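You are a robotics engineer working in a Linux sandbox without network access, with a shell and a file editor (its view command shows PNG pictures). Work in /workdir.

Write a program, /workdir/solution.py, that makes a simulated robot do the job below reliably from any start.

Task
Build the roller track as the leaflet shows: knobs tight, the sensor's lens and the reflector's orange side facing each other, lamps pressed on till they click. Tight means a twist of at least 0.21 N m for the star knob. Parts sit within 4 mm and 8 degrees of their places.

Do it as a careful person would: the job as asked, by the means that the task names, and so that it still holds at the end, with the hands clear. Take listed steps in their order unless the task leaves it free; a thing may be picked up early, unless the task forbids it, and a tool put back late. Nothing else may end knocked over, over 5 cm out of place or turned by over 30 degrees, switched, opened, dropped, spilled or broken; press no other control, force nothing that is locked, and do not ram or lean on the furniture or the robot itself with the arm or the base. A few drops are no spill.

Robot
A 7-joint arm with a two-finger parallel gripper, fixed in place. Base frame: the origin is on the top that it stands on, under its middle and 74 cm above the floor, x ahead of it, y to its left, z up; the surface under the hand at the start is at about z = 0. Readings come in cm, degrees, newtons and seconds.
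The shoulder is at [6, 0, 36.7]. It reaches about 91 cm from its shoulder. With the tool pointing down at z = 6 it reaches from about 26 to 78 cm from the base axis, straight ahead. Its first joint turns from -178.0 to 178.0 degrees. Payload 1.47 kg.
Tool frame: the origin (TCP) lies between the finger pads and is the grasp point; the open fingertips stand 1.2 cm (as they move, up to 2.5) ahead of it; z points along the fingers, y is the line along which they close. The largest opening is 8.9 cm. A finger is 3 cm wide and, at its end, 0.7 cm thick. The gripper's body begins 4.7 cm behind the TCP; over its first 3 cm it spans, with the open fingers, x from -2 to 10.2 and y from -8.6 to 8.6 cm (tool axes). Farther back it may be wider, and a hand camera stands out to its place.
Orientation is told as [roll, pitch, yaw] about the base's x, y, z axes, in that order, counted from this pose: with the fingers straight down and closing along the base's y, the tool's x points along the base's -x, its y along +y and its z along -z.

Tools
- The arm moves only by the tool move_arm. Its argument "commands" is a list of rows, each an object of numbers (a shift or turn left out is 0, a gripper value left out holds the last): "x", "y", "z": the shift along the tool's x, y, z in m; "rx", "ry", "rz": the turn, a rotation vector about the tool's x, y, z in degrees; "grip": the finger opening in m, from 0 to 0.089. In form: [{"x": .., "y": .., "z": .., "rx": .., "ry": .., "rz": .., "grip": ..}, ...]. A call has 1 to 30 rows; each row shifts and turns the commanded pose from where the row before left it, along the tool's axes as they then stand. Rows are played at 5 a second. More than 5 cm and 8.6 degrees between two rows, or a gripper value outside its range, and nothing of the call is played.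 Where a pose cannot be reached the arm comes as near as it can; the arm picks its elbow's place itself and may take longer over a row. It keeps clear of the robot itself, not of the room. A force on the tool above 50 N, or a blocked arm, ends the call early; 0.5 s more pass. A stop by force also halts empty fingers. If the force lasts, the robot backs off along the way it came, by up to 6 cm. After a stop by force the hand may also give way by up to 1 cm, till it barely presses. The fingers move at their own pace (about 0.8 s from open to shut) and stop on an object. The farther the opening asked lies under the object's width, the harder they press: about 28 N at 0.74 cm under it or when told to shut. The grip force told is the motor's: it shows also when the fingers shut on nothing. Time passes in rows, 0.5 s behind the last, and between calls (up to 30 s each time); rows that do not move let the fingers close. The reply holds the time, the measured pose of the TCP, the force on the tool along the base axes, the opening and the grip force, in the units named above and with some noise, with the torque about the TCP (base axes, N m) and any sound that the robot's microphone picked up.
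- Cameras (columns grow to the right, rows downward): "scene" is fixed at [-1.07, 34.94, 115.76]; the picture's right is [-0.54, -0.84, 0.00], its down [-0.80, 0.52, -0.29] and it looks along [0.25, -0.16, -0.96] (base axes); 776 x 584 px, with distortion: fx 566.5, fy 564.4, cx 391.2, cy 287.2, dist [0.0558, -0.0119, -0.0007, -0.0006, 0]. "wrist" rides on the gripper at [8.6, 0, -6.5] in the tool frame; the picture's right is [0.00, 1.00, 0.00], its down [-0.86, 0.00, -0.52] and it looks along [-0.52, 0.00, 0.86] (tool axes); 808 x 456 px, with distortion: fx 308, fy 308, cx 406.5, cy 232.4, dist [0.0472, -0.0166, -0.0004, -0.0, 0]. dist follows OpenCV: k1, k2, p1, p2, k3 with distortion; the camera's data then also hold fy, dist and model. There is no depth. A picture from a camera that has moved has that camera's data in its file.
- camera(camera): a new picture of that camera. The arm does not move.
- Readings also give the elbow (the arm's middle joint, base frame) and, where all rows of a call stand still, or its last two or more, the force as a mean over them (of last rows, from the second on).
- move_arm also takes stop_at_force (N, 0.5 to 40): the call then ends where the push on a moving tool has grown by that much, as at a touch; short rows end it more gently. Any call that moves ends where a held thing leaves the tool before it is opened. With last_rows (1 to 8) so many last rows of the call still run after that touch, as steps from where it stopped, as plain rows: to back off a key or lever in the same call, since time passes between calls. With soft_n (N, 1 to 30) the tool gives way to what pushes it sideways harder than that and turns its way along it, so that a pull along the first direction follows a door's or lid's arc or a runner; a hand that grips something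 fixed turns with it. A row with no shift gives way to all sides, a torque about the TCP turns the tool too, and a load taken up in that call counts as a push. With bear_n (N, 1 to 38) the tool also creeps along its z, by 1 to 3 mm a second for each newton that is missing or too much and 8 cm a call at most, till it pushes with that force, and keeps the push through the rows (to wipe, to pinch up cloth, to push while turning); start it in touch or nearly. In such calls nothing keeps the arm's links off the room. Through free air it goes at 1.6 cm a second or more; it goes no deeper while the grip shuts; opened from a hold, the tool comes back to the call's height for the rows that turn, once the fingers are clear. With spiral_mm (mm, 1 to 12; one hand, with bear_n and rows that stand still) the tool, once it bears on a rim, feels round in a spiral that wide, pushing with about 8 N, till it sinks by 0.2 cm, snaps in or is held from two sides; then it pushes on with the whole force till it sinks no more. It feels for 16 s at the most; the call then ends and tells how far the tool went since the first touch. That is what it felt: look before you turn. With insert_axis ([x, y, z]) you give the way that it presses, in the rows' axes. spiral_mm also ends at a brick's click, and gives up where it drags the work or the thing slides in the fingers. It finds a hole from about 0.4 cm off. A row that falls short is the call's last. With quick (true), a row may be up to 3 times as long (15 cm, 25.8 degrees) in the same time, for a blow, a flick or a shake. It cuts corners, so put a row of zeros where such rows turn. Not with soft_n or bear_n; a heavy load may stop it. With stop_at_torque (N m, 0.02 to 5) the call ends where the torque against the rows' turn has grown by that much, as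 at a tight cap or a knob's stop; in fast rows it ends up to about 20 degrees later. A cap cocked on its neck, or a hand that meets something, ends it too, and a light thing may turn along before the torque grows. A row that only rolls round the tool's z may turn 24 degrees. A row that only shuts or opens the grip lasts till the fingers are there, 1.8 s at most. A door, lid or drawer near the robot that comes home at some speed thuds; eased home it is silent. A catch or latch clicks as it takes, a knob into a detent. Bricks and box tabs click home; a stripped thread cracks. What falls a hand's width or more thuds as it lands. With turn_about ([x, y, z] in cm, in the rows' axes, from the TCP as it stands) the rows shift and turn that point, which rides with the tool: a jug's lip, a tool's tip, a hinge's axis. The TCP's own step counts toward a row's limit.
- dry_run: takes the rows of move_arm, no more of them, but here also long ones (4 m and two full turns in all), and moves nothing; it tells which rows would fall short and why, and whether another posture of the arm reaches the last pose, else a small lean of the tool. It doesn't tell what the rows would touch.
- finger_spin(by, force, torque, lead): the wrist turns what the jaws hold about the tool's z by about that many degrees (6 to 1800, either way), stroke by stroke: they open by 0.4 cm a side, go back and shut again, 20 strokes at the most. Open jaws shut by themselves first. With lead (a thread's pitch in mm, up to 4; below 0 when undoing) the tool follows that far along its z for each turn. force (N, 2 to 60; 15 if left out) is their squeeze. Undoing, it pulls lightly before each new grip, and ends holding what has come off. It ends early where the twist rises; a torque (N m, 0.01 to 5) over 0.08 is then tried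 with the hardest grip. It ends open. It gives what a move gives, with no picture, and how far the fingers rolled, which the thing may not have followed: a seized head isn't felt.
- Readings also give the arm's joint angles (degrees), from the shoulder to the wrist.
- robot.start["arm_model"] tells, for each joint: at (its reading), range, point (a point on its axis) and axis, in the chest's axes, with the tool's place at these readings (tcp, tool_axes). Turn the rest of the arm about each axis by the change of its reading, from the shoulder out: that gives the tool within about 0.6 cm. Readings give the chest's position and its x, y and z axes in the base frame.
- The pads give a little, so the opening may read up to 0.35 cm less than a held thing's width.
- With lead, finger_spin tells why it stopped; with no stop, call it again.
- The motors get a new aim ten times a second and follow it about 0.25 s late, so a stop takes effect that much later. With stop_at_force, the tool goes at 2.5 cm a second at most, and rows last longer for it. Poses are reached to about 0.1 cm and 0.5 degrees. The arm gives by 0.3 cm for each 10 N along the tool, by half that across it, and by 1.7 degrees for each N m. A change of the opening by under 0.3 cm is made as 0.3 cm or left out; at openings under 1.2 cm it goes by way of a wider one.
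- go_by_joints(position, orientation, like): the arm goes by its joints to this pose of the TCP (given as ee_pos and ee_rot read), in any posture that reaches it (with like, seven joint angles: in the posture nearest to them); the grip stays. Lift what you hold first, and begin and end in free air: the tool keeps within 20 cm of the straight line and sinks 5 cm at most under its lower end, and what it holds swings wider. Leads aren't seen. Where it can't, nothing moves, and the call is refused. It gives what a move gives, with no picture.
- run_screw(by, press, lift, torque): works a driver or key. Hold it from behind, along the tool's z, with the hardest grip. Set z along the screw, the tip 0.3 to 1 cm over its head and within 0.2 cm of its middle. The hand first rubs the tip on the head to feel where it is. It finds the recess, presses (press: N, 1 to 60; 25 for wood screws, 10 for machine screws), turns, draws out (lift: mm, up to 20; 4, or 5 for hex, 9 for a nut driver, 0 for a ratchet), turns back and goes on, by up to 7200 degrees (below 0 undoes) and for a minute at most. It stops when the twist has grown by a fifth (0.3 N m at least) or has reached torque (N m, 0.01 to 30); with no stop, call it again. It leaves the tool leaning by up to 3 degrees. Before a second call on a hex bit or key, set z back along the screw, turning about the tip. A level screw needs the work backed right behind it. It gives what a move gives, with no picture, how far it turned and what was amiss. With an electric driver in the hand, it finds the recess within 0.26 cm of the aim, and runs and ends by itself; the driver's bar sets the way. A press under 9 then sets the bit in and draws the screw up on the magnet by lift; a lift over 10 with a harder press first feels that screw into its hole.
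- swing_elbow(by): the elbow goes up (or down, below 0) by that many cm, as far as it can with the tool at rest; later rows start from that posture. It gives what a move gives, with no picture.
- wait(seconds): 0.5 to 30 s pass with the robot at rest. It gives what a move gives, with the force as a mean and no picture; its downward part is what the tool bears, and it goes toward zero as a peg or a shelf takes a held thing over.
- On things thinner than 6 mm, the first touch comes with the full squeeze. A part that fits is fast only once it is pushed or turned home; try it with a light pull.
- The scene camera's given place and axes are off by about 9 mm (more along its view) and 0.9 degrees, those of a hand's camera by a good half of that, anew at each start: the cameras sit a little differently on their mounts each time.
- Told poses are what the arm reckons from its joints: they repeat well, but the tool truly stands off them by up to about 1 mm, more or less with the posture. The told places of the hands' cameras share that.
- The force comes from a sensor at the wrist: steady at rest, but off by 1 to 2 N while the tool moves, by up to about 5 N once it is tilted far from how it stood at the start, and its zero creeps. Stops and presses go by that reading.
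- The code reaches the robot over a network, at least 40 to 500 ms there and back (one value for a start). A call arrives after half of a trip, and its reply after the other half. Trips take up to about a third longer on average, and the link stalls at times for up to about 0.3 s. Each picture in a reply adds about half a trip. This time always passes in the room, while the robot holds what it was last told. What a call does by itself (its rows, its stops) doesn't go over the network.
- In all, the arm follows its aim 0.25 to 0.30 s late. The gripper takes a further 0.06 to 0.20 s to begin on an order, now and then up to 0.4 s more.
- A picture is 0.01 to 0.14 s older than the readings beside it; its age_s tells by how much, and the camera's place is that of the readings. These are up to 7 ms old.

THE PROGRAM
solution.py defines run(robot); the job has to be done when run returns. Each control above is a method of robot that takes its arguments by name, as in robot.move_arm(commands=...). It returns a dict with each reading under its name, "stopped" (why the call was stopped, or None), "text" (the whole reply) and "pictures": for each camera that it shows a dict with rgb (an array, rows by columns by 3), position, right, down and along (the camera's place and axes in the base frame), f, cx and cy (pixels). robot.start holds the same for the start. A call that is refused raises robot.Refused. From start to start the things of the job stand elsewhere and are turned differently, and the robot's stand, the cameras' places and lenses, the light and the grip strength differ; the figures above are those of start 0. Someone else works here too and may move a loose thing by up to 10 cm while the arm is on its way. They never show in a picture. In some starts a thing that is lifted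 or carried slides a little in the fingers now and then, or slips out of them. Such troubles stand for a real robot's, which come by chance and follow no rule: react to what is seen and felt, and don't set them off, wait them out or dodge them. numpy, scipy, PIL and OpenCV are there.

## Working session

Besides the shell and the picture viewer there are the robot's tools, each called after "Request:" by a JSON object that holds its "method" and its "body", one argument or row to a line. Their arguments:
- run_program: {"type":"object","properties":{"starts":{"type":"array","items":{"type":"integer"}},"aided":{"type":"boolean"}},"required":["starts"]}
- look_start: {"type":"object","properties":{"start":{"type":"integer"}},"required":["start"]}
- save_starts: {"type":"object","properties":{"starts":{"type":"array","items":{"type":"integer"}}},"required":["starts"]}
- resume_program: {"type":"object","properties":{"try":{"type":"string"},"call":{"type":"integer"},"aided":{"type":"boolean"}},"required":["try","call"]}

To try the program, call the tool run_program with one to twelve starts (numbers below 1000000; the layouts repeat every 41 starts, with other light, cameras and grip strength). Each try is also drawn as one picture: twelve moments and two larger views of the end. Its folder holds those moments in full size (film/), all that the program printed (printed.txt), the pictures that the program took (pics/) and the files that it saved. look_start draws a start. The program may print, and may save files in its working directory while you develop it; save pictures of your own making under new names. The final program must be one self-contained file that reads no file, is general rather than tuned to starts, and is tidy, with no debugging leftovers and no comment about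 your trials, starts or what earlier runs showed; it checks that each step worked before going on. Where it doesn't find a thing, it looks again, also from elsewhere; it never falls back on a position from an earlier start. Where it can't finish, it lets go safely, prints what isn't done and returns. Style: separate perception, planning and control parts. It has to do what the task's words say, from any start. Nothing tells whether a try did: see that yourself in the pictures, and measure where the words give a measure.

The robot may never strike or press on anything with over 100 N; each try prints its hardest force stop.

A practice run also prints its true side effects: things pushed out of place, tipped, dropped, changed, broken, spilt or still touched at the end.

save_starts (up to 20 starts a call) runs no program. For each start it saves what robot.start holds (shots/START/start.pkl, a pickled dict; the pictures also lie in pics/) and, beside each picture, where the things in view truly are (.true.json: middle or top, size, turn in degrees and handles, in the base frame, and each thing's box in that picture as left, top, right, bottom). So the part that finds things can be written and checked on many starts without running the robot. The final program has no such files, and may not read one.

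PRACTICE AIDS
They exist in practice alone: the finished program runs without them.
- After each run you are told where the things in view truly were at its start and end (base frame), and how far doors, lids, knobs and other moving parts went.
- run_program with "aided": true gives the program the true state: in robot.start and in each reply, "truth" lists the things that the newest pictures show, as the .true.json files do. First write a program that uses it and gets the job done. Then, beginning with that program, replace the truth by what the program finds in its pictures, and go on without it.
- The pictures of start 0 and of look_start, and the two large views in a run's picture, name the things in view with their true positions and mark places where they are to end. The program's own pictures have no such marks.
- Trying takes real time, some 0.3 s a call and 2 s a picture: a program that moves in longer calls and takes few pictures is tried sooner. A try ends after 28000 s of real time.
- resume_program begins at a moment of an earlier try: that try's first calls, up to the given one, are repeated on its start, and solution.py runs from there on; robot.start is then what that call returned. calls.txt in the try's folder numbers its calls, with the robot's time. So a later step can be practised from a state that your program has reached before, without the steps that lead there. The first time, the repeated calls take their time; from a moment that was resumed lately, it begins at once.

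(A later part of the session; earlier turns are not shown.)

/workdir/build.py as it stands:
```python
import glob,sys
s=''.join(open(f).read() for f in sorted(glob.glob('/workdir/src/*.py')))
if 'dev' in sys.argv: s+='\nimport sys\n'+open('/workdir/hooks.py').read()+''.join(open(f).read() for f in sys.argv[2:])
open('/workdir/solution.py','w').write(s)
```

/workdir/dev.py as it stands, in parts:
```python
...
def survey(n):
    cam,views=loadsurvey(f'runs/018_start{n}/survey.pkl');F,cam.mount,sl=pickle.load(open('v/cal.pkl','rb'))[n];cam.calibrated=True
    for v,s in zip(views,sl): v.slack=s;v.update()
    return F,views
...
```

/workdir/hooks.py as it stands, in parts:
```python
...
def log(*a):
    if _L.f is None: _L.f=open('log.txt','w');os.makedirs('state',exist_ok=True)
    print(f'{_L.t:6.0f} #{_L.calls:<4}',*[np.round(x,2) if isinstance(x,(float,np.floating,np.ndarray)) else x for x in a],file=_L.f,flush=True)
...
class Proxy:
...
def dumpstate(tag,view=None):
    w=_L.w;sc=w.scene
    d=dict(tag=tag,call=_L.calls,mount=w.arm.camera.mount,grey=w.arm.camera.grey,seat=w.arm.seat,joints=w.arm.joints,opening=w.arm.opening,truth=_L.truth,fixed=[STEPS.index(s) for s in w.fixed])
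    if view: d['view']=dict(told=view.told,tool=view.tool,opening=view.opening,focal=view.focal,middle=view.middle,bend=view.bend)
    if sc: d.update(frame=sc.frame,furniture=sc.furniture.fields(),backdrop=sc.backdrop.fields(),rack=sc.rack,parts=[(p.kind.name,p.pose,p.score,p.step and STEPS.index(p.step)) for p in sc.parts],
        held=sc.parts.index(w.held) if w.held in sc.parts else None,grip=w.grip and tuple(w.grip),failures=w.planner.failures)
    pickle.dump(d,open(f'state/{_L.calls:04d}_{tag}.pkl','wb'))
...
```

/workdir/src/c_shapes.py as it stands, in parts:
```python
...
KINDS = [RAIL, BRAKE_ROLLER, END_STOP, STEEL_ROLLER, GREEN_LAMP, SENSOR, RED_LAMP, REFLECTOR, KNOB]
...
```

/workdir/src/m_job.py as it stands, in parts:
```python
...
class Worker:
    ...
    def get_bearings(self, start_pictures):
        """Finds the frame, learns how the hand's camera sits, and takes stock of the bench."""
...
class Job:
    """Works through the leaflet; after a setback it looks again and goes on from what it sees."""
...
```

Request:
{"method": "run_program", "body": {
  "starts": [0,1,3,9],
  "aided": true
}}

```text
start 0: the program ran to its end; ended at 1746 s after 635 calls; force stops 0; side effects: none; picture: runs/027_start0/film.png
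truly, at the start (base frame, cm): steel roller middle [21.5, 42.9, 1.2], turned 27.0 degrees; steel roller middle [32.1, 51.7, 2.4], turned -5.0 degrees; steel roller middle [40.5, 51.0, 2.4], turned -5.0 degrees; steel roller middle [44.7, 50.6, 2.4], turned -5.0 degrees; steel roller middle [53.0, 49.8, 2.4], turned -5.0 degrees; steel roller middle [57.2, 49.5, 2.4], turned -5.0 degrees; brake roller middle [36.3, 51.3, 2.4], turned -5.0 degrees; brake roller middle [48.8, 50.2, 2.4], turned -5.0 degrees; end stop middle [60.6, 49.2, 4.3], turned -5.0 degrees; guide rail middle [35.5, -11.7, 1.2], turned 0.0 degrees; guide rail middle [34.1, -18.2, 1.2], turned 1.0 degrees; parcel sensor middle [20.2, -33.4, 5.2], turned -61.0 degrees; reflector middle [28.4, -28.3, 5.2], turned 174.0 degrees; star knob middle [38.9, -31.0, 2.7], turned -119.0 degrees; star knob middle [14.6, -25.6, 2.7], turned 64.0 degrees; star knob middle [57.5, -13.9, 1.5], turned -133.0 degrees
truly, at the end (base frame, cm): steel roller middle [32.5, 31.9, 5.3], turned -90.0 degrees; steel roller middle [32.6, 27.2, 5.3], turned -90.0 degrees; steel roller middle [32.5, 22.6, 5.3], turned -90.0 degrees; steel roller middle [32.6, 18.1, 5.3], turned -90.0 degrees; steel roller middle [32.5, 13.4, 5.3], turned -90.0 degrees; steel roller middle [32.6, 8.8, 5.3], turned -90.0 degrees; brake roller middle [32.5, 4.2, 5.3], turned -90.0 degrees; brake roller middle [32.5, -0.4, 5.3], turned -90.0 degrees; end stop middle [32.7, -4.6, 6.5], turned 90.0 degrees; guide rail middle [42.1, 15.6, 7.4], turned 90.0 degrees; guide rail middle [22.9, 15.6, 7.4], turned -91.0 degrees; parcel sensor middle [20.0, 10.0, 8.2], turned 90.0 degrees; reflector middle [45.1, 10.0, 8.2], turned -91.0 degrees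; star knob middle [22.5, 2.2, 8.4], turned -175.0 degrees; star knob middle [22.5, 29.2, 8.4], turned -118.0 degrees; star knob middle [42.5, 2.2, 8.4], turned -65.0 degrees
Looking again: the end stop slipped out of the fingers.
Looking again: the fingers did not close on the star knob.
The roller track is built.

start 1: the program ran to its end; ended at 720 s after 352 calls; force stops 0; side effects: none; picture: runs/027_start1/film.png
truly, at the start (base frame, cm): steel roller middle [19.8, 44.5, 2.4], turned 3.0 degrees; steel roller middle [24.0, 44.7, 2.4], turned 3.0 degrees; steel roller middle [9.5, 43.8, 1.2], turned 158.0 degrees; steel roller middle [36.6, 45.3, 2.4], turned 3.0 degrees; steel roller middle [45.0, 45.7, 2.4], turned 3.0 degrees; steel roller middle [59.5, 48.2, 1.2], turned 12.0 degrees; brake roller middle [13.8, 29.4, 1.4], turned -97.0 degrees; brake roller middle [40.8, 45.5, 2.4], turned 3.0 degrees; end stop middle [52.6, 46.1, 4.3], turned 3.0 degrees; guide rail middle [29.7, -17.2, 1.2], turned 2.0 degrees; guide rail middle [35.5, -22.9, 1.2], turned 0.0 degrees; parcel sensor middle [17.3, -37.7, 1.0], turned -62.0 degrees; reflector middle [41.6, -42.6, 4.0], turned 20.0 degrees; star knob middle [47.2, -43.8, 1.5], turned -47.0 degrees; star knob middle [36.5, -45.8, 1.5], turned 118.0 degrees; star knob middle [47.0, -1.3, 1.5], turned 87.0 degrees
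truly, at the end (base frame, cm): steel roller middle [32.6, 17.7, 5.3], turned -90.0 degrees; steel roller middle [32.6, 22.2, 5.3], turned -90.0 degrees; steel roller middle [32.6, 8.4, 5.3], turned 90.0 degrees; steel roller middle [32.6, 26.8, 5.3], turned -90.0 degrees; steel roller middle [32.6, 13.0, 5.3], turned -90.0 degrees; steel roller middle [32.6, 3.8, 5.3], turned 90.0 degrees; brake roller middle [32.5, -0.8, 5.3], turned -90.0 degrees; brake roller middle [32.6, -5.4, 5.3], turned -90.0 degrees; end stop middle [32.6, -9.6, 6.5], turned -90.0 degrees; guide rail middle [42.1, 10.7, 7.4], turned 90.0 degrees; guide rail middle [23.1, 10.8, 7.4], turned -90.0 degrees; parcel sensor middle [17.3, -37.7, 1.0], turned -62.0 degrees; reflector middle [41.6, -42.6, 4.0], turned 20.0 degrees; star knob middle [47.2, -43.8, 1.5], turned -47.0 degrees; star knob middle [36.5, -45.8, 1.5], turned 118.0 degrees; star knob middle [0.5, 48.8, 1.5], turned 150.0 degrees
Looking again: the arm did not get through.
Looking again: the arm did not get through.
Looking again: the arm did not get through.
Looking again: the arm did not get through.
Looking again: the arm did not get through.
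Looking again: the arm did not get through.
Looking again: the arm did not get through.
Looking again: the arm did not get through.
Looking again: the arm did not get through.
Looking again: the arm did not get through.
Looking again: the arm did not get through.
Looking again: the arm did not get through.
Looking again: the arm did not get through.
Looking again: the arm did not get through.
Looking again: the arm did not get through.
Looking again: the arm did not get through.
Looking again: the arm did not get through.
Looking again: the arm did not get through.
Looking again: the arm did not get through.
Looking again: the arm did not get through.
Not done: star knob 1, star knob 2, star knob 3, star knob 4, reflector, sensor, green lamp, red lamp.

start 3: the program ran to its end; ended at 1915 s after 622 calls; force stops 0; side effects: none; picture: runs/027_start3/film.png
truly, at the start (base frame, cm): steel roller middle [16.3, 40.1, 2.4], turned 3.0 degrees; steel roller middle [20.5, 40.3, 2.4], turned 3.0 degrees; steel roller middle [28.9, 40.7, 2.4], turned 3.0 degrees; steel roller middle [55.6, 39.3, 1.2], turned 0.0 degrees; steel roller middle [41.4, 41.3, 2.4], turned 3.0 degrees; steel roller middle [45.6, 41.5, 2.4], turned 3.0 degrees; brake roller middle [24.7, 40.5, 2.4], turned 3.0 degrees; brake roller middle [4.8, 38.1, 1.3], turned 9.0 degrees; end stop middle [49.0, 41.6, 4.3], turned 3.0 degrees; guide rail middle [36.4, -21.4, 1.2], turned 1.0 degrees; guide rail middle [36.9, -28.7, 1.2], turned 2.0 degrees; parcel sensor middle [20.2, -46.5, 4.0], turned -111.0 degrees; reflector middle [38.5, -39.7, 5.2], turned -114.0 degrees; star knob middle [32.2, -47.6, 1.5], turned 142.0 degrees; star knob middle [33.6, -14.7, 1.5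], turned -126.0 degrees; star knob middle [9.6, -32.0, 1.5], turned 140.0 degrees
truly, at the end (base frame, cm): steel roller middle [32.5, 8.0, 5.3], turned -90.0 degrees; steel roller middle [32.6, 17.2, 5.3], turned -90.0 degrees; steel roller middle [32.6, 21.8, 5.3], turned -90.0 degrees; steel roller middle [32.5, -1.1, 5.3], turned -90.0 degrees; steel roller middle [32.6, 12.6, 5.3], turned -90.0 degrees; steel roller middle [32.6, 3.4, 5.3], turned -90.0 degrees; brake roller middle [32.6, -5.8, 5.3], turned -90.0 degrees; brake roller middle [32.5, -10.3, 5.3], turned -90.0 degrees; end stop middle [32.5, -14.5, 6.5], turned -90.0 degrees; guide rail middle [42.1, 5.6, 7.4], turned 90.0 degrees; guide rail middle [23.1, 5.8, 7.4], turned -90.0 degrees; parcel sensor middle [20.0, 0.0, 8.2], turned 90.0 degrees; reflector middle [45.1, 0.1, 8.2], turned -90.0 degrees; star knob middle [42.5, -7.8, 8.4], turned -163.0 degrees; star knob middle [22.5, 19.2, 8.4], turned 9.0 degrees; star knob middle [42.5, 19.2, 8.4], turned 82.0 degrees
The roller track is built.

start 9: the program ran to its end; ended at 1839 s after 641 calls; force stops 0; side effects: none; picture: runs/027_start9/film.png
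truly, at the start (base frame, cm): steel roller middle [8.7, 44.6, 1.2], turned 156.0 degrees; steel roller middle [21.2, 45.1, 2.4], turned 12.0 degrees; steel roller middle [29.5, 46.8, 2.4], turned 12.0 degrees; steel roller middle [32.8, 15.4, 1.2], turned 80.0 degrees; steel roller middle [60.4, 43.3, 1.2], turned -163.0 degrees; steel roller middle [45.9, 50.2, 2.4], turned 12.0 degrees; brake roller middle [25.3, 46.0, 2.4], turned 12.0 degrees; brake roller middle [37.7, 48.5, 2.4], turned 12.0 degrees; end stop middle [49.2, 50.9, 4.3], turned 12.0 degrees; guide rail middle [32.9, -17.7, 1.2], turned 0.0 degrees; guide rail middle [38.8, -23.6, 1.2], turned 0.0 degrees; parcel sensor middle [12.1, -27.0, 4.0], turned -155.0 degrees; reflector middle [16.3, -31.1, 4.0], turned 8.0 degrees; star knob middle [55.4, -35.5, 1.5], turned 94.0 degrees; star knob middle [28.3, -38.9, 2.7], turned 96.0 degrees; star knob middle [27.1, -30.4, 2.7], turned 22.0 degrees
truly, at the end (base frame, cm): steel roller middle [32.5, 13.0, 5.3], turned 90.0 degrees; steel roller middle [32.5, 22.2, 5.3], turned -90.0 degrees; steel roller middle [32.6, 26.8, 5.3], turned -90.0 degrees; steel roller middle [32.6, 3.9, 5.3], turned 90.0 degrees; steel roller middle [32.5, 8.4, 5.3], turned 90.0 degrees; steel roller middle [32.6, 17.6, 5.3], turned -90.0 degrees; brake roller middle [32.6, -0.7, 5.3], turned -90.0 degrees; brake roller middle [32.6, -5.4, 5.3], turned -90.0 degrees; end stop middle [32.7, -9.6, 6.5], turned -90.0 degrees; guide rail middle [42.0, 10.8, 7.4], turned 90.0 degrees; guide rail middle [23.1, 10.7, 7.4], turned -90.0 degrees; parcel sensor middle [19.9, 5.0, 8.2], turned 90.0 degrees; reflector middle [45.1, 5.0, 8.2], turned -90.0 degrees; star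 knob middle [22.5, -2.8, 8.4], turned 163.0 degrees; star knob middle [22.5, 24.2, 8.4], turned -166.0 degrees; star knob middle [42.5, -2.8, 8.4], turned -163.0 degrees
Looking again: the steel roller slipped out of the fingers.
Looking again: the sensor is not where it was.
The roller track is built.
```

```bash
cd /workdir; grep -vE "held score|  frame \[|refit|lowered" runs/027_start0/log.txt | cut -c1-260 | tail -n 75
```

```text
   576 #310   look_again ['star knob'] [ 16.43 -16.54   1.48]
   590 #322    search 5 views cpu 0.75 [('star knob', [17.6, -25.3, 1.5], -0.0, 0.77)]  []
   590 #322  ADVANCE star knob 1
   590 #322   MOVE star knob at [ 17.6 -25.3   1.5] -> [ 16. -32.   0.] lean 31,60 cost 0.7,3.6,7.8 op 4.8,4.8 ways 2
   606 #329    grasped w 3.0
   623 #339        move_arm {'stop_at_force': 7} [ 14.1  -32.34   3.47] w 3.0 F [0.2, 0.5, 0.7] stopped in row 9: the force on the tool changed by as much as was asked; the commanded pos [] [] 
   631 #342  ADVANCE star knob 1
   631 #342   MOVE star knob at [ 16.  -31.9   1.9] -> star knob 1 lean 0,0 cost 0.3,0.0,0.0 op 4.8,4.8 ways 2
   641 #348    grasped w 3.0
   657 #358        move_arm {'stop_at_force': 7} [10.   15.32 12.28] w 3.0 F [0.3, 0.4, 0.3] stopped in row 10: the force on the tool changed by as much as was asked; the commanded po [] [] 
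   722 #359        finger_spin {'by': 1080, 'force': 20, 'torque': 0.3, 'lead': 1.25} [ 9.82 15.17 11.78] w 4.49 F [0.2, 0.4, -0.1] None [] [] 
   783 #360        finger_spin {'by': 1080, 'force': 20, 'torque': 0.3, 'lead': 1.25} [ 9.87 15.3  11.41] w 4.46 F [0.2, 0.3, 0.2] None [] [] 
   808 #361        finger_spin {'by': 1080, 'force': 20, 'torque': 0.3, 'lead': 1.25} [ 9.92 15.28 11.26] w 4.46 F [-0.1, 0.6, 0.2] the twist at the wrist rose to the torque asked for [] [] 
   813 #364  ADVANCE star knob 2
   813 #364   MOVE star knob at [ 24.9 -28.    1.5] -> [ 22. -32.   1.] lean 10,0 cost 0.3,1.9,0.2 op 4.8,4.8 ways 2
   825 #370    grasped w 2.97
   840 #379        move_arm {'stop_at_force': 7} [ 18.65 -31.98   3.64] w 2.97 F [-0.2, 0.7, 0.8] stopped in row 9: the force on the tool changed by as much as was asked; the commanded pos [] [] 
   846 #382  ADVANCE star knob 2
   846 #382   MOVE star knob at [ 19.9 -32.    1.5] -> [ 20. -32.   0.] lean 50,40 cost 0.7,5.4,3.5 op 4.8,4.8 ways 2
   856 #388    grasped w 2.97
   875 #400        move_arm {'stop_at_force': 7} [ 21.38 -33.14   4.01] w 2.9 F [0.0, 1.2, 1.2] stopped in row 9: the force on the tool changed by as much as was asked; the commanded pos [] [] 
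   880 #403  ADVANCE star knob 2
   880 #403   MOVE star knob at [ 20.3 -32.4   1.9] -> star knob 2 lean 0,0 cost 0.3,0.0,0.0 op 4.8,4.8 ways 2
   889 #408    grasped w 3.0
   904 #417        move_arm {'stop_at_force': 7} [ 10.05 -11.76  12.25] w 3.0 F [-0.2, 0.7, 0.2] stopped in row 9: the force on the tool changed by as much as was asked; the commanded pos [] [] 
   968 #418        finger_spin {'by': 1080, 'force': 20, 'torque': 0.3, 'lead': 1.25} [  9.87 -11.77  11.84] w 4.49 F [0.3, 0.7, 0.3] None [] [] 
  1029 #419        finger_spin {'by': 1080, 'force': 20, 'torque': 0.3, 'lead': 1.25} [  9.92 -11.8   11.54] w 4.49 F [0.1, 1.0, 0.3] None [] [] 
  1062 #420        finger_spin {'by': 1080, 'force': 20, 'torque': 0.3, 'lead': 1.25} [  9.95 -11.72  11.44] w 4.46 F [0.1, 0.6, 0.2] the twist at the wrist rose to the torque asked for [] [] 
  1068 #423  ADVANCE star knob 3
  1068 #423   MOVE star knob at [-18.  -39.6   2.7] -> [-32. -52.   0.] lean 41,50 cost 0.7,6.3,6.3 op 3.8,4.8 ways 2
  1084 #432    grasped w 2.97
  1102 #444        move_arm {'stop_at_force': 7} [-33.52 -50.71   3.72] w 2.9 F [0.0, 0.2, 0.8] stopped in row 9: the force on the tool changed by as much as was asked; the commanded pos [] [] 
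  1107 #447  ADVANCE star knob 3
  1107 #447   MOVE star knob at [-31.8 -52.2   1.9] -> star knob 3 lean 0,0 cost 0.3,0.0,0.1 op 4.8,4.8 ways 2
  1118 #453    grasped w 3.0
  1139 #466        move_arm {'stop_at_force': 7} [-10.19  15.13  12.32] w 3.0 F [-2.8, 2.3, 0.4] stopped in row 8: the force on the tool changed by as much as was asked; the commanded pos [] [] 
  1202 #467        finger_spin {'by': 1080, 'force': 20, 'torque': 0.3, 'lead': 1.25} [-10.11  15.12  12.01] w 4.46 F [0.1, 0.9, 0.3] None [] [] 
  1263 #468        finger_spin {'by': 1080, 'force': 20, 'torque': 0.3, 'lead': 1.25} [-10.14  15.18  11.82] w 4.46 F [-0.1, 0.6, 0.1] None [] [] 
  1297 #469        finger_spin {'by': 1080, 'force': 20, 'torque': 0.3, 'lead': 1.25} [-10.14  15.25  11.73] w 4.46 F [0.3, 0.4, 0.4] the twist at the wrist rose to the torque asked for [] [] 
  1302 #472  ADVANCE star knob 4
  1302 #472   MOVE star knob at [  6.3 -45.1   2.7] -> [ 20. -32.   0.] lean 40,50 cost 0.7,3.7,6.3 op 4.8,4.8 ways 2
  1312 #478    grasped w 2.9
  1329 #489        move_arm {'stop_at_force': 7} [ 18.35 -31.43   3.84] w 2.9 F [0.5, 0.6, 0.7] stopped in row 9: the force on the tool changed by as much as was asked; the commanded pos [] [] 
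  1335 #492  ADVANCE star knob 4
  1335 #492   MOVE star knob at [ 20.1 -32.    1.9] -> star knob 4 lean 0,0 cost 0.3,0.9,1.2 op 4.8,4.8 ways 2
  1349 #501    grasped w 3.0
  1366 #513        move_arm {'stop_at_force': 7} [-10.27 -11.9   12.27] w 3.0 F [0.6, 0.5, 0.0] stopped in row 8: the force on the tool changed by as much as was asked; the commanded pos [] [] 
  1430 #514        finger_spin {'by': 1080, 'force': 20, 'torque': 0.3, 'lead': 1.25} [-10.29 -11.84  12.15] w 4.49 F [-0.2, 0.2, -0.1] None [] [] 
  1490 #515        finger_spin {'by': 1080, 'force': 20, 'torque': 0.3, 'lead': 1.25} [-10.19 -11.79  11.9 ] w 4.46 F [0.3, 0.4, 0.0] None [] [] 
  1524 #516        finger_spin {'by': 1080, 'force': 20, 'torque': 0.3, 'lead': 1.25} [-10.05 -11.72  11.84] w 4.46 F [0.2, 0.0, 0.1] the twist at the wrist rose to the torque asked for [] [] 
  1530 #519  ADVANCE reflector
  1530 #519   MOVE reflector at [ -4.2 -42.3   5.2] -> reflector lean 0,0 cost 0.0,0.2,0.0 op 5.0,5.0 ways 2
  1545 #527    grasped w 3.2
  1564 #537        move_arm {'stop_at_force': 7} [12.54 -3.94 11.74] w 3.2 F [-0.6, 0.4, 0.8] stopped in row 23: the force on the tool changed by as much as was asked; the commanded po [] [] 
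  1570 #540  ADVANCE sensor
  1570 #540   MOVE sensor at [-12.6 -47.4   5.2] -> sensor lean 0,0 cost 0.0,1.3,1.3 op 3.8,3.8 ways 2
  1586 #548    grasped w 2.01
  1607 #560        move_arm {'stop_at_force': 7} [-12.61  -4.08  11.65] w 2.01 F [-0.1, -0.5, 0.8] stopped in row 21: the force on the tool changed by as much as was asked; the commanded po [] [] 
  1612 #563  ADVANCE green lamp
  1612 #563   MOVE green lamp at [ -6.8 -55.3   2. ] -> green lamp lean 0,0 cost 0.0,0.0,0.0 op 5.5,5.5 ways 2
  1627 #571    grasped w 3.63
  1646 #583        move_arm {'stop_at_force': 7} [13.79  6.05 15.42] w 3.63 F [-0.7, 0.0, 1.2] stopped in row 14: the force on the tool changed by as much as was asked; the commanded po [] [] 
  1649 #584        move_arm {'bear_n': 32, 'soft_n': 3} [13.88  6.12 14.65] w 3.63 F [-2.0, -0.2, 28.0] None ['heard: snap'] [] .5, 4.31, 63.81] joints allow a turn about the tool's z of: [210.0, -220.0] chest position: [-0.02, 0.0, 36.7] chest axes: [[1.0, 0.
  1652 #585        move_arm {'bear_n': 2, 'soft_n': 3} [13.87  6.12 14.66] w 3.63 F [3.2, 2.2, 1.0] None [] [] .6, 32.0, 9.8] elbow: [17.5, 4.31, 63.81] joints allow a turn about the tool's z of: [210.0, -220.0] chest position: [-0.01, 0.01, 36.7] chest axes: 
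  1658 #588  ADVANCE red lamp
  1658 #588   MOVE red lamp at [  0.  -50.8   2.5] -> red lamp lean 21,0 cost 0.0,1.1,0.0 op 5.5,5.5 ways 2
  1670 #594    grasped w 3.73
  1690 #606        move_arm {'stop_at_force': 7} [13.57  5.99 18.09] w 3.73 F [-0.1, 0.4, 1.4] stopped in row 12: the force on the tool changed by as much as was asked; the commanded po [] [] 
  1692 #607        move_arm {'bear_n': 32, 'soft_n': 3} [13.82  6.12 17.21] w 3.73 F [-2.8, -0.4, 27.0] None ['heard: snap'] [] 4.9, 3.6, 64.91] joints allow a turn about the tool's z of: [170.0, -220.0] chest position: [-0.02, 0.0, 36.7] chest axes: [[1.0, 0.
  1695 #608        move_arm {'bear_n': 2, 'soft_n': 3} [13.6   6.04 17.27] w 3.73 F [2.7, 2.0, 2.4] None ['heard: pop'] [] 9.9] elbow: [14.7, 3.49, 64.9] joints allow a turn about the tool's z of: [170.0, -190.0] chest position: [-0.01, 0.01, 36.7] chest axes:
  1699 #610        move_arm {'bear_n': 32, 'soft_n': 3} [13.86  6.13 16.92] w 3.73 F [-3.6, -0.6, 29.8] None ['heard: snap'] [] .21, 3.61, 64.8] joints allow a turn about the tool's z of: [170.0, -220.0] chest position: [-0.02, 0.0, 36.7] chest axes: [[1.0, 0.
  1701 #611        move_arm {'bear_n': 2, 'soft_n': 3} [13.83  6.13 16.92] w 3.73 F [3.2, 0.8, 1.8] None [] [] .5, 30.0, 9.9] elbow: [15.21, 3.61, 64.8] joints allow a turn about the tool's z of: [170.0, -190.0] chest position: [-0.01, 0.01, 36.7] chest axes: 
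  1707 #614   look_again [] [0. 0. 6.]
  1729 #632    search 5 views cpu 0.56 []  []
  1746 #635  END frame [32.6  13.98  0.  ] -0.04
```

View /workdir/runs/027_start0/film.png

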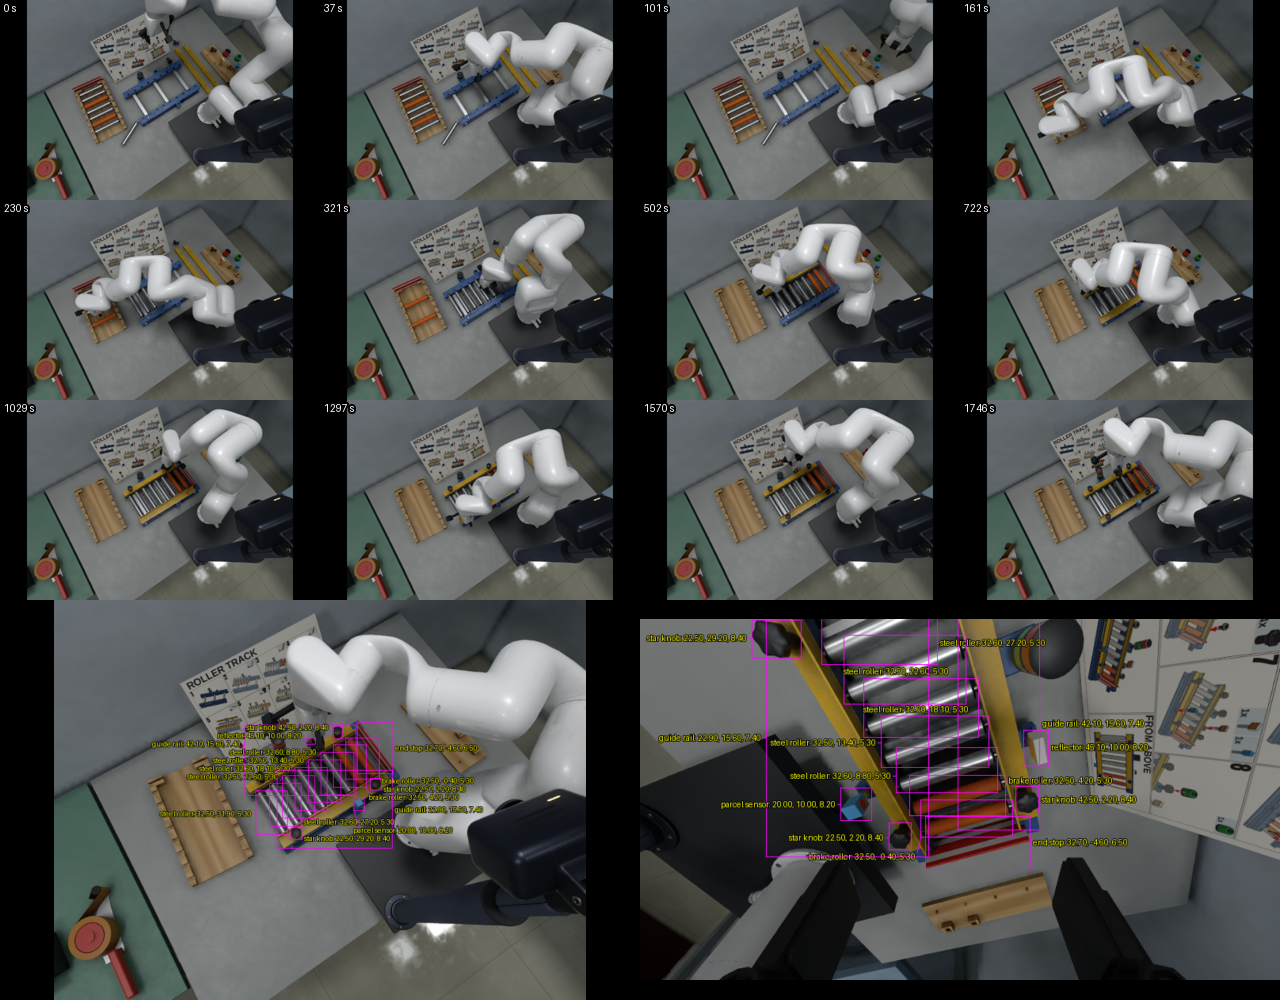

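```bash
cd /workdir; for s in 3 9; do echo == $s; grep -A200 "ADVANCE green" runs/027_start$s/log.txt | cut -c1-170; done; for s in 0 1 3 9; do echo == $s; grep -c REFUSED runs/027_start$s/log.txt;  grep -E "REFUSED|SETBACK|SURVEY|DISPLACED|cpu" runs/027_start$s/log.txt | cut -c1-250 | head -14; done
```

```text
== 3
  1670 #515  ADVANCE green lamp
  1670 #515   MOVE green lamp at [-18.8 -39.6   1.9] -> [-24. -48.   0.] lean 50,40 cost 0.3,6.0,3.4 op 5.5,5.5 ways 2
  1681 #521    refit approach green lamp score 0.87 moved [0.07 0.14] 
  1687 #523    grasped w 3.69
  1699 #529    held score 0.84 shift [-0.1   0.    0.04] turn [ 0.01  0.7  -0.01] 
  1702 #531    held score 0.87 shift [ 0.02  0.   -0.03] turn [ 0.07  0.01 -0.06] 
  1705 #533    held score 0.85 shift [-0.02 -0.    0.02] turn [-0.02 -0.31  0.02] 
  1710 #535        move_arm {'stop_at_force': 7} [-23.77 -49.26   3.53] w 3.69 F [0.3, -0.4, 1.7] stopped in row 8: the force on the tool changed by as much as was asked;
  1710 #535    lowered, above 0.03
  1716 #538    refit leave green lamp score 0.9 moved [0.07 0.06] 
  1716 #538  ADVANCE green lamp
  1716 #538   MOVE green lamp at [-24.  -48.1   2. ] -> green lamp lean 0,0 cost 0.0,0.0,0.0 op 5.5,5.5 ways 2
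  1720 #541    refit approach green lamp score 0.85 moved [0.06 0.41] 
  1727 #543    grasped w 3.63
  1740 #549    held score 0.74 shift [-0.06  0.    0.01] turn [ 0.02 -0.44  0.  ] 
  1740 #549    frame [ 0.01 -0.    0.01] [0.   0.   0.01]
  1742 #551    held score 0.66 shift [-0.01  0.    0.01] turn [ 0.01  0.17 -0.  ] 
  1742 #551    frame [-0.02  0.01  0.01] [-0.  0. -0.]
  1746 #553    held score 0.65 shift [ 0.01 -0.   -0.01] turn [ 0.   -0.02  0.  ] 
  1746 #553    frame [-0.04 -0.04  0.01] [-0.02  0.01  0.02]
  1751 #555        move_arm {'stop_at_force': 7} [13.69  5.92 14.83] w 3.63 F [-0.4, 0.3, -0.1] stopped in row 10: the force on the tool changed by as much as was asked; 
  1751 #555    lowered, above 0.4
  1753 #556        move_arm {'bear_n': 10, 'spiral_mm': 3} [13.65  5.97 14.33] w 3.63 F [-0.4, 0.4, 0.6] stopped in row 2: it sank and bears again, or is held from two si
  1756 #557        move_arm {'bear_n': 32, 'soft_n': 3} [13.63  5.96 14.32] w 3.63 F [-3.0, -0.6, 31.4] None [] [] ] elbow: [15.7, 2.2, 64.8] joints allow a turn about th
  1759 #558        move_arm {'bear_n': 2, 'soft_n': 3} [13.63  5.96 14.33] w 3.63 F [3.6, 0.4, 0.8] None [] [] 9, 29.7, 4.7] elbow: [15.59, 2.21, 64.8] joints allow a tur
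  1765 #561    refit leave green lamp score 0.62 moved [0.03 0.38] 
  1765 #561  ADVANCE red lamp
  1765 #561   MOVE red lamp at [ 13.9 -50.1   1.8] -> red lamp lean 0,0 cost 0.0,0.1,0.0 op 5.5,5.5 ways 2
  1771 #565    refit approach red lamp score 0.7 moved [0.09 0.59] 
  1778 #567    grasped w 3.72
  1790 #573    held score 0.68 shift [ 0.08 -0.   -0.21] turn [ 0.01 -2.26  0.  ] 
  1790 #573    frame [0.   0.01 0.  ] [0.   0.   0.02]
  1792 #575    held score 0.7 shift [-0.  0.  0.] turn [0.01 0.06 0.  ] 
  1792 #575    frame [ 0.03 -0.01  0.01] [-0.    0.    0.01]
  1796 #577    held score 0.67 shift [-0.03 -0.    0.04] turn [-0.02  0.02 -0.  ] 
  1796 #577    frame [ 0.01 -0.02  0.01] [-0.01  0.    0.02]
  1801 #579        move_arm {'stop_at_force': 7} [13.63  5.95 18.01] w 3.72 F [-1.0, 0.3, 2.0] stopped in row 12: the force on the tool changed by as much as was asked; t
  1801 #579    lowered, above 0.17
  1804 #580        move_arm {'bear_n': 32, 'soft_n': 3} [13.78  5.97 17.59] w 3.72 F [-3.1, -1.5, 29.0] None ['heard: snap'] [] , 1.58, 65.72] joints allow a turn about t
  1807 #581        move_arm {'bear_n': 2, 'soft_n': 3} [13.62  5.93 17.56] w 3.72 F [3.0, 0.1, 2.5] None ['heard: pop'] [] 4] elbow: [12.7, 1.62, 65.71] joints allow a tu
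  1811 #583        move_arm {'bear_n': 32, 'soft_n': 3} [13.78  5.97 17.35] w 3.72 F [-2.0, -1.2, 30.3] None ['heard: snap'] [] , 1.71, 65.59] joints allow a turn about t
  1814 #584        move_arm {'bear_n': 2, 'soft_n': 3} [13.6   5.92 17.35] w 3.72 F [2.3, 0.8, 2.5] None ['heard: pop'] [] .4] elbow: [13.1, 1.68, 65.6] joints allow a tu
  1820 #587    held score 0.61 shift [-0.28 -0.   -0.12] turn [-0.01  1.73 -0.  ] 
  1820 #587    frame [0.01 0.01 0.01] [-0.    0.    0.01]
  1823 #589    held score 0.6 shift [ 0.01 -0.   -0.02] turn [-0.01 -0.17  0.  ] 
  1823 #589    frame [ 0.01 -0.01  0.  ] [-0.    0.    0.01]
  1826 #591    held score 0.7 shift [ 0.22 -0.   -0.33] turn [ 0.02 -1.98  0.  ] 
  1826 #591    frame [ 0.01 -0.03  0.01] [-0.01  0.01  0.  ]
  1831 #593        move_arm {'stop_at_force': 7} [13.67  5.97 18.01] w 3.72 F [-0.3, -0.2, -0.2] stopped in row 8: the force on the tool changed by as much as was asked; 
  1831 #593    lowered, above 0.65
  1849 #594        move_arm {'bear_n': 10, 'spiral_mm': 3} [13.73  6.02 17.43] w 3.72 F [1.7, -1.7, 7.0] None [] [] ut the tool's z of: [170.0, -180.0] the tool went sinc
  1852 #595        move_arm {'bear_n': 32, 'soft_n': 3} [13.87  6.01 17.07] w 3.72 F [-2.9, -1.3, 30.3] None ['heard: snap'] [] .0, 1.6, 65.6] joints allow a turn about t
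  1855 #596        move_arm {'bear_n': 2, 'soft_n': 3} [13.58  5.94 17.21] w 3.72 F [3.1, 0.7, 1.4] None ['heard: pop'] [] .6] elbow: [12.8, 1.61, 65.6] joints allow a tu
  1859 #598        move_arm {'bear_n': 32, 'soft_n': 3} [13.84  5.99 16.96] w 3.72 F [-4.9, -2.1, 32.0] None ['heard: snap'] [] 2, 1.7, 65.52] joints allow a turn about t
  1862 #599        move_arm {'bear_n': 2, 'soft_n': 3} [13.82  5.99 16.95] w 3.72 F [2.0, 1.5, 2.6] None [] [] 7, 30.7, 4.2] elbow: [13.29, 1.72, 65.5] joints allow a tur
  1868 #602    refit leave red lamp score 0.79 moved [0.08 0.5 ] 
  1868 #602   look_again [] [ 0. -0.  6.]
  1898 #620    search 5 views cpu 0.56 []  []
  1914 #622  END frame [32.58  4.07 -0.  ] 0.07
== 9
  1680 #570  ADVANCE green lamp
  1680 #570   MOVE green lamp at [ 18.6 -51.5   2. ] -> green lamp lean 0,0 cost 0.0,0.0,0.0 op 5.5,5.5 ways 2
  1689 #575    refit approach green lamp score 0.85 moved [0.02 0.32] 
  1696 #577    grasped w 3.69
  1706 #582    held score 0.59 shift [-0.2  -0.01  0.01] turn [ 0.02 -0.6   0.  ] 
  1706 #582    frame [-0.01  0.03  0.  ] [ 0.01 -0.01 -0.03]
  1709 #584    held score 0.56 shift [ 0.01 -0.   -0.01] turn [0.07 0.1  0.  ] 
  1709 #584    frame [-0.02  0.03  0.01] [-0.01  0.   -0.02]
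  1712 #586    held score 0.51 shift [-0.02 -0.    0.02] turn [-0.02 -0.21  0.  ] 
  1712 #586    frame [-0.06  0.02  0.02] [-0.01  0.01  0.01]
  1717 #588        move_arm {'stop_at_force': 7} [13.73  6.07 14.91] w 3.69 F [-1.1, 0.4, -0.4] stopped in row 10: the force on the tool changed by as much as was asked; 
  1717 #588    lowered, above 0.48
  1724 #589        move_arm {'bear_n': 10, 'spiral_mm': 3} [13.61  5.94 14.37] w 3.69 F [-0.3, 0.8, -0.1] stopped in row 2: it sank and bears again, or is held from two s
  1727 #590        move_arm {'bear_n': 32, 'soft_n': 3} [13.71  5.98 14.05] w 3.69 F [-2.5, 0.1, 28.4] None [] []  elbow: [16.7, 1.81, 64.37] joints allow a turn about th
  1730 #591        move_arm {'bear_n': 2, 'soft_n': 3} [13.72  5.98 14.06] w 3.69 F [-0.5, 1.5, 4.5] None [] [] 1, 6.6] elbow: [16.7, 1.81, 64.37] joints allow a turn abo
  1736 #594    refit leave green lamp score 0.62 moved [0.01 0.45] 
  1736 #594  ADVANCE red lamp
  1736 #594   MOVE red lamp at [  3.6 -53.5   1.8] -> red lamp lean 0,0 cost 0.0,0.0,0.0 op 5.5,5.5 ways 2
  1740 #598    refit approach red lamp score 0.7 moved [0.03 0.62] 
  1747 #600    grasped w 3.72
  1758 #606    held score 0.71 shift [ 0.   -0.01 -0.04] turn [-0.04 -1.75 -0.  ] 
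  1758 #606    frame [0.01 0.03 0.01] [-0.    0.   -0.04]
  1761 #608    held score 0.74 shift [ 0.03 -0.   -0.05] turn [-0.02 -0.44 -0.  ] 
  1761 #608    frame [0.   0.04 0.  ] [ 0.   -0.   -0.03]
  1764 #610    held score 0.72 shift [ 0.03 -0.   -0.05] turn [-0.01 -0.36 -0.  ] 
  1764 #610    frame [-0.01  0.02  0.01] [-0.01  0.01 -0.01]
  1768 #612        move_arm {'stop_at_force': 7} [13.59  5.93 18.49] w 3.72 F [-1.2, 0.8, -0.2] stopped in row 9: the force on the tool changed by as much as was asked; t
  1768 #612    lowered, above 0.62
  1786 #613        move_arm {'bear_n': 10, 'spiral_mm': 3} [13.64  5.89 17.97] w 3.72 F [-3.4, 3.2, 8.2] None [] [] ut the tool's z of: [180.0, -180.0] the tool went sinc
  1788 #614        move_arm {'bear_n': 32, 'soft_n': 3} [13.64  5.96 17.77] w 3.72 F [-3.0, 1.3, 29.0] None ['heard: snap'] [] 9, 2.91, 65.39] joints allow a turn about t
  1791 #615        move_arm {'bear_n': 2, 'soft_n': 3} [13.63  5.97 17.77] w 3.72 F [1.1, 2.2, 2.6] None [] []  0.4, 32.4, 1.2] elbow: [13.3, 2.8, 65.4] joints allow a tu
  1796 #618    refit leave red lamp score 0.72 moved [0.04 0.49] 
  1796 #618   look_again [] [0. 0. 6.]
  1821 #636    search 5 views cpu 0.55 []  []
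  1838 #639  END frame [32.56  9.04  0.03] 0.04
== 0
0
    42 #39     search 16 views cpu 36.35 [('guide rail', [3.0, -25.8, 1.2], 1.0, 0.88), ('guide rail', [1.6, -32.2, 1.2], 1.0, 0.78), ('brake roller', [3.8, 37.4, 2.4], 0.0, 0.64), ('brake roller', [16.4, 36.3, 2.4], 0.0, 0.66), ('end stop', [28.1, 3
    82 #47     search 19 views cpu 5.8 [('end stop', [28.0, 35.2, 4.3], 1.0, 0.6)]  []
   111 #66     search 21 views cpu 7.91 [('sensor', [-12.6, -47.4, 5.2], 1.0, 0.53)]  []
   422 #229  SETBACK the end stop slipped out of the fingers []
   436 #240    search 3 views cpu 0.31 [('end stop', [28.1, 34.5, 4.3], 1.0, 0.8)]  []
   572 #309  SETBACK the fingers did not close on the star knob [('star knob', array([ 16.4, -16.5,   1.5]))]
   590 #322    search 5 views cpu 0.75 [('star knob', [17.6, -25.3, 1.5], -0.0, 0.77)]  []
  1729 #632    search 5 views cpu 0.56 []  []
== 1
0
    47 #39     search 16 views cpu 18.61 [('guide rail', [-2.8, -26.3, 1.2], 1.0, 0.84), ('guide rail', [3.0, -32.0, 1.2], 1.0, 0.82), ('brake roller', [8.3, 36.6, 2.4], 0.0, 0.74), ('brake roller', [-18.8, 20.4, 1.4], 0.03, 0.88), ('end stop', [20.1
    87 #52     search 21 views cpu 1.18 [('end stop', [20.0, 37.1, 4.3], 1.0, 0.83)]  []
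   109 #67     search 21 views cpu 0.94 [('sensor', [-15.3, -46.7, 1.0], -0.0, 0.82)]  []
   626 #331  SETBACK the arm did not get through []
   630 #332  SETBACK the arm did not get through []
   635 #333  SETBACK the arm did not get through []
   640 #334  SETBACK the arm did not get through []
   644 #335  SETBACK the arm did not get through []
   649 #336  SETBACK the arm did not get through []
   653 #337  SETBACK the arm did not get through []
   658 #338  SETBACK the arm did not get through []
   662 #339  SETBACK the arm did not get through []
   667 #340  SETBACK the arm did not get through []
   672 #341  SETBACK the arm did not get through []
== 3
0
    54 #38     search 16 views cpu 31.94 [('guide rail', [4.4, -32.7, 1.2], 1.0, 0.85), ('guide rail', [3.9, -25.4, 1.2], 1.0, 0.7), ('brake roller', [-7.8, 36.5, 2.4], -0.0, 0.7), ('brake roller', [-27.7, 34.1, 1.3], 0.0, 0.81), ('end stop', [16.6, 
   103 #51     search 21 views cpu 1.25 [('end stop', [16.5, 37.6, 4.3], 1.0, 0.77)]  []
  1898 #620    search 5 views cpu 0.56 []  []
== 9
2
    47 #39     search 16 views cpu 17.2 [('guide rail', [6.3, -32.6, 1.2], 1.0, 0.77), ('guide rail', [0.4, -26.7, 1.2], 1.0, 0.86), ('brake roller', [-7.1, 37.0, 2.4], 0.0, 0.72), ('brake roller', [5.2, 39.6, 2.4], 0.0, 0.76), ('end stop', [16.7, 41
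    86 #51      REFUSED go_by_joints it found no way there; nothing moved [-19.  12.  -9. 163.  38.  -9. -13.] [  6.  36.   7. 169.  97. -55.  30.] [ 18. -21.  16.]
    89 #53      REFUSED go_by_joints it found no way there; nothing moved [ 24.  33. -30. 156.  97. -42.   4.] [  6.  36.   7. 169.  97. -55.  30.] [ 18. -21.  16.]
    94 #55     search 21 views cpu 1.16 [('reflector', [-16.2, -40.1, 4.0], 1.0, 0.62)]  []
   193 #103  SETBACK the steel roller slipped out of the fingers []
   212 #117    search 5 views cpu 0.33 [('steel roller', [-11.4, 36.1, 2.4], -0.0, 0.73)]  []
  1565 #509  SETBACK the sensor is not where it was [('sensor', array([-20.5, -35.9,   4. ]))]
  1587 #524    DISPLACED ['end stop']
  1587 #524    search 5 views cpu 1.09 [('end stop', [0.3, -18.6, 6.6], 1.0, 0.79), ('sensor', [-32.4, -41.6, 0.9], 0.0, 0.8)]  []
  1821 #636    search 5 views cpu 0.55 []  []
```

```bash
cd /workdir
cat > probes/stock.py <<'EOF'

def run(robot):
    np.set_printoptions(precision=2,suppress=True,linewidth=250)
    log('start')
    job=Job(Proxy(robot))
    try:
        job.worker.get_bearings(job.start_pictures)
        if any(map(job.worker.scene.missing, KINDS)): job.survey()
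        dumpstate('advance')
    except Exception: log(_tb.format_exc());raise
EOF
python3 build.py dev probes/stock.py
```

```text
(no output)
```

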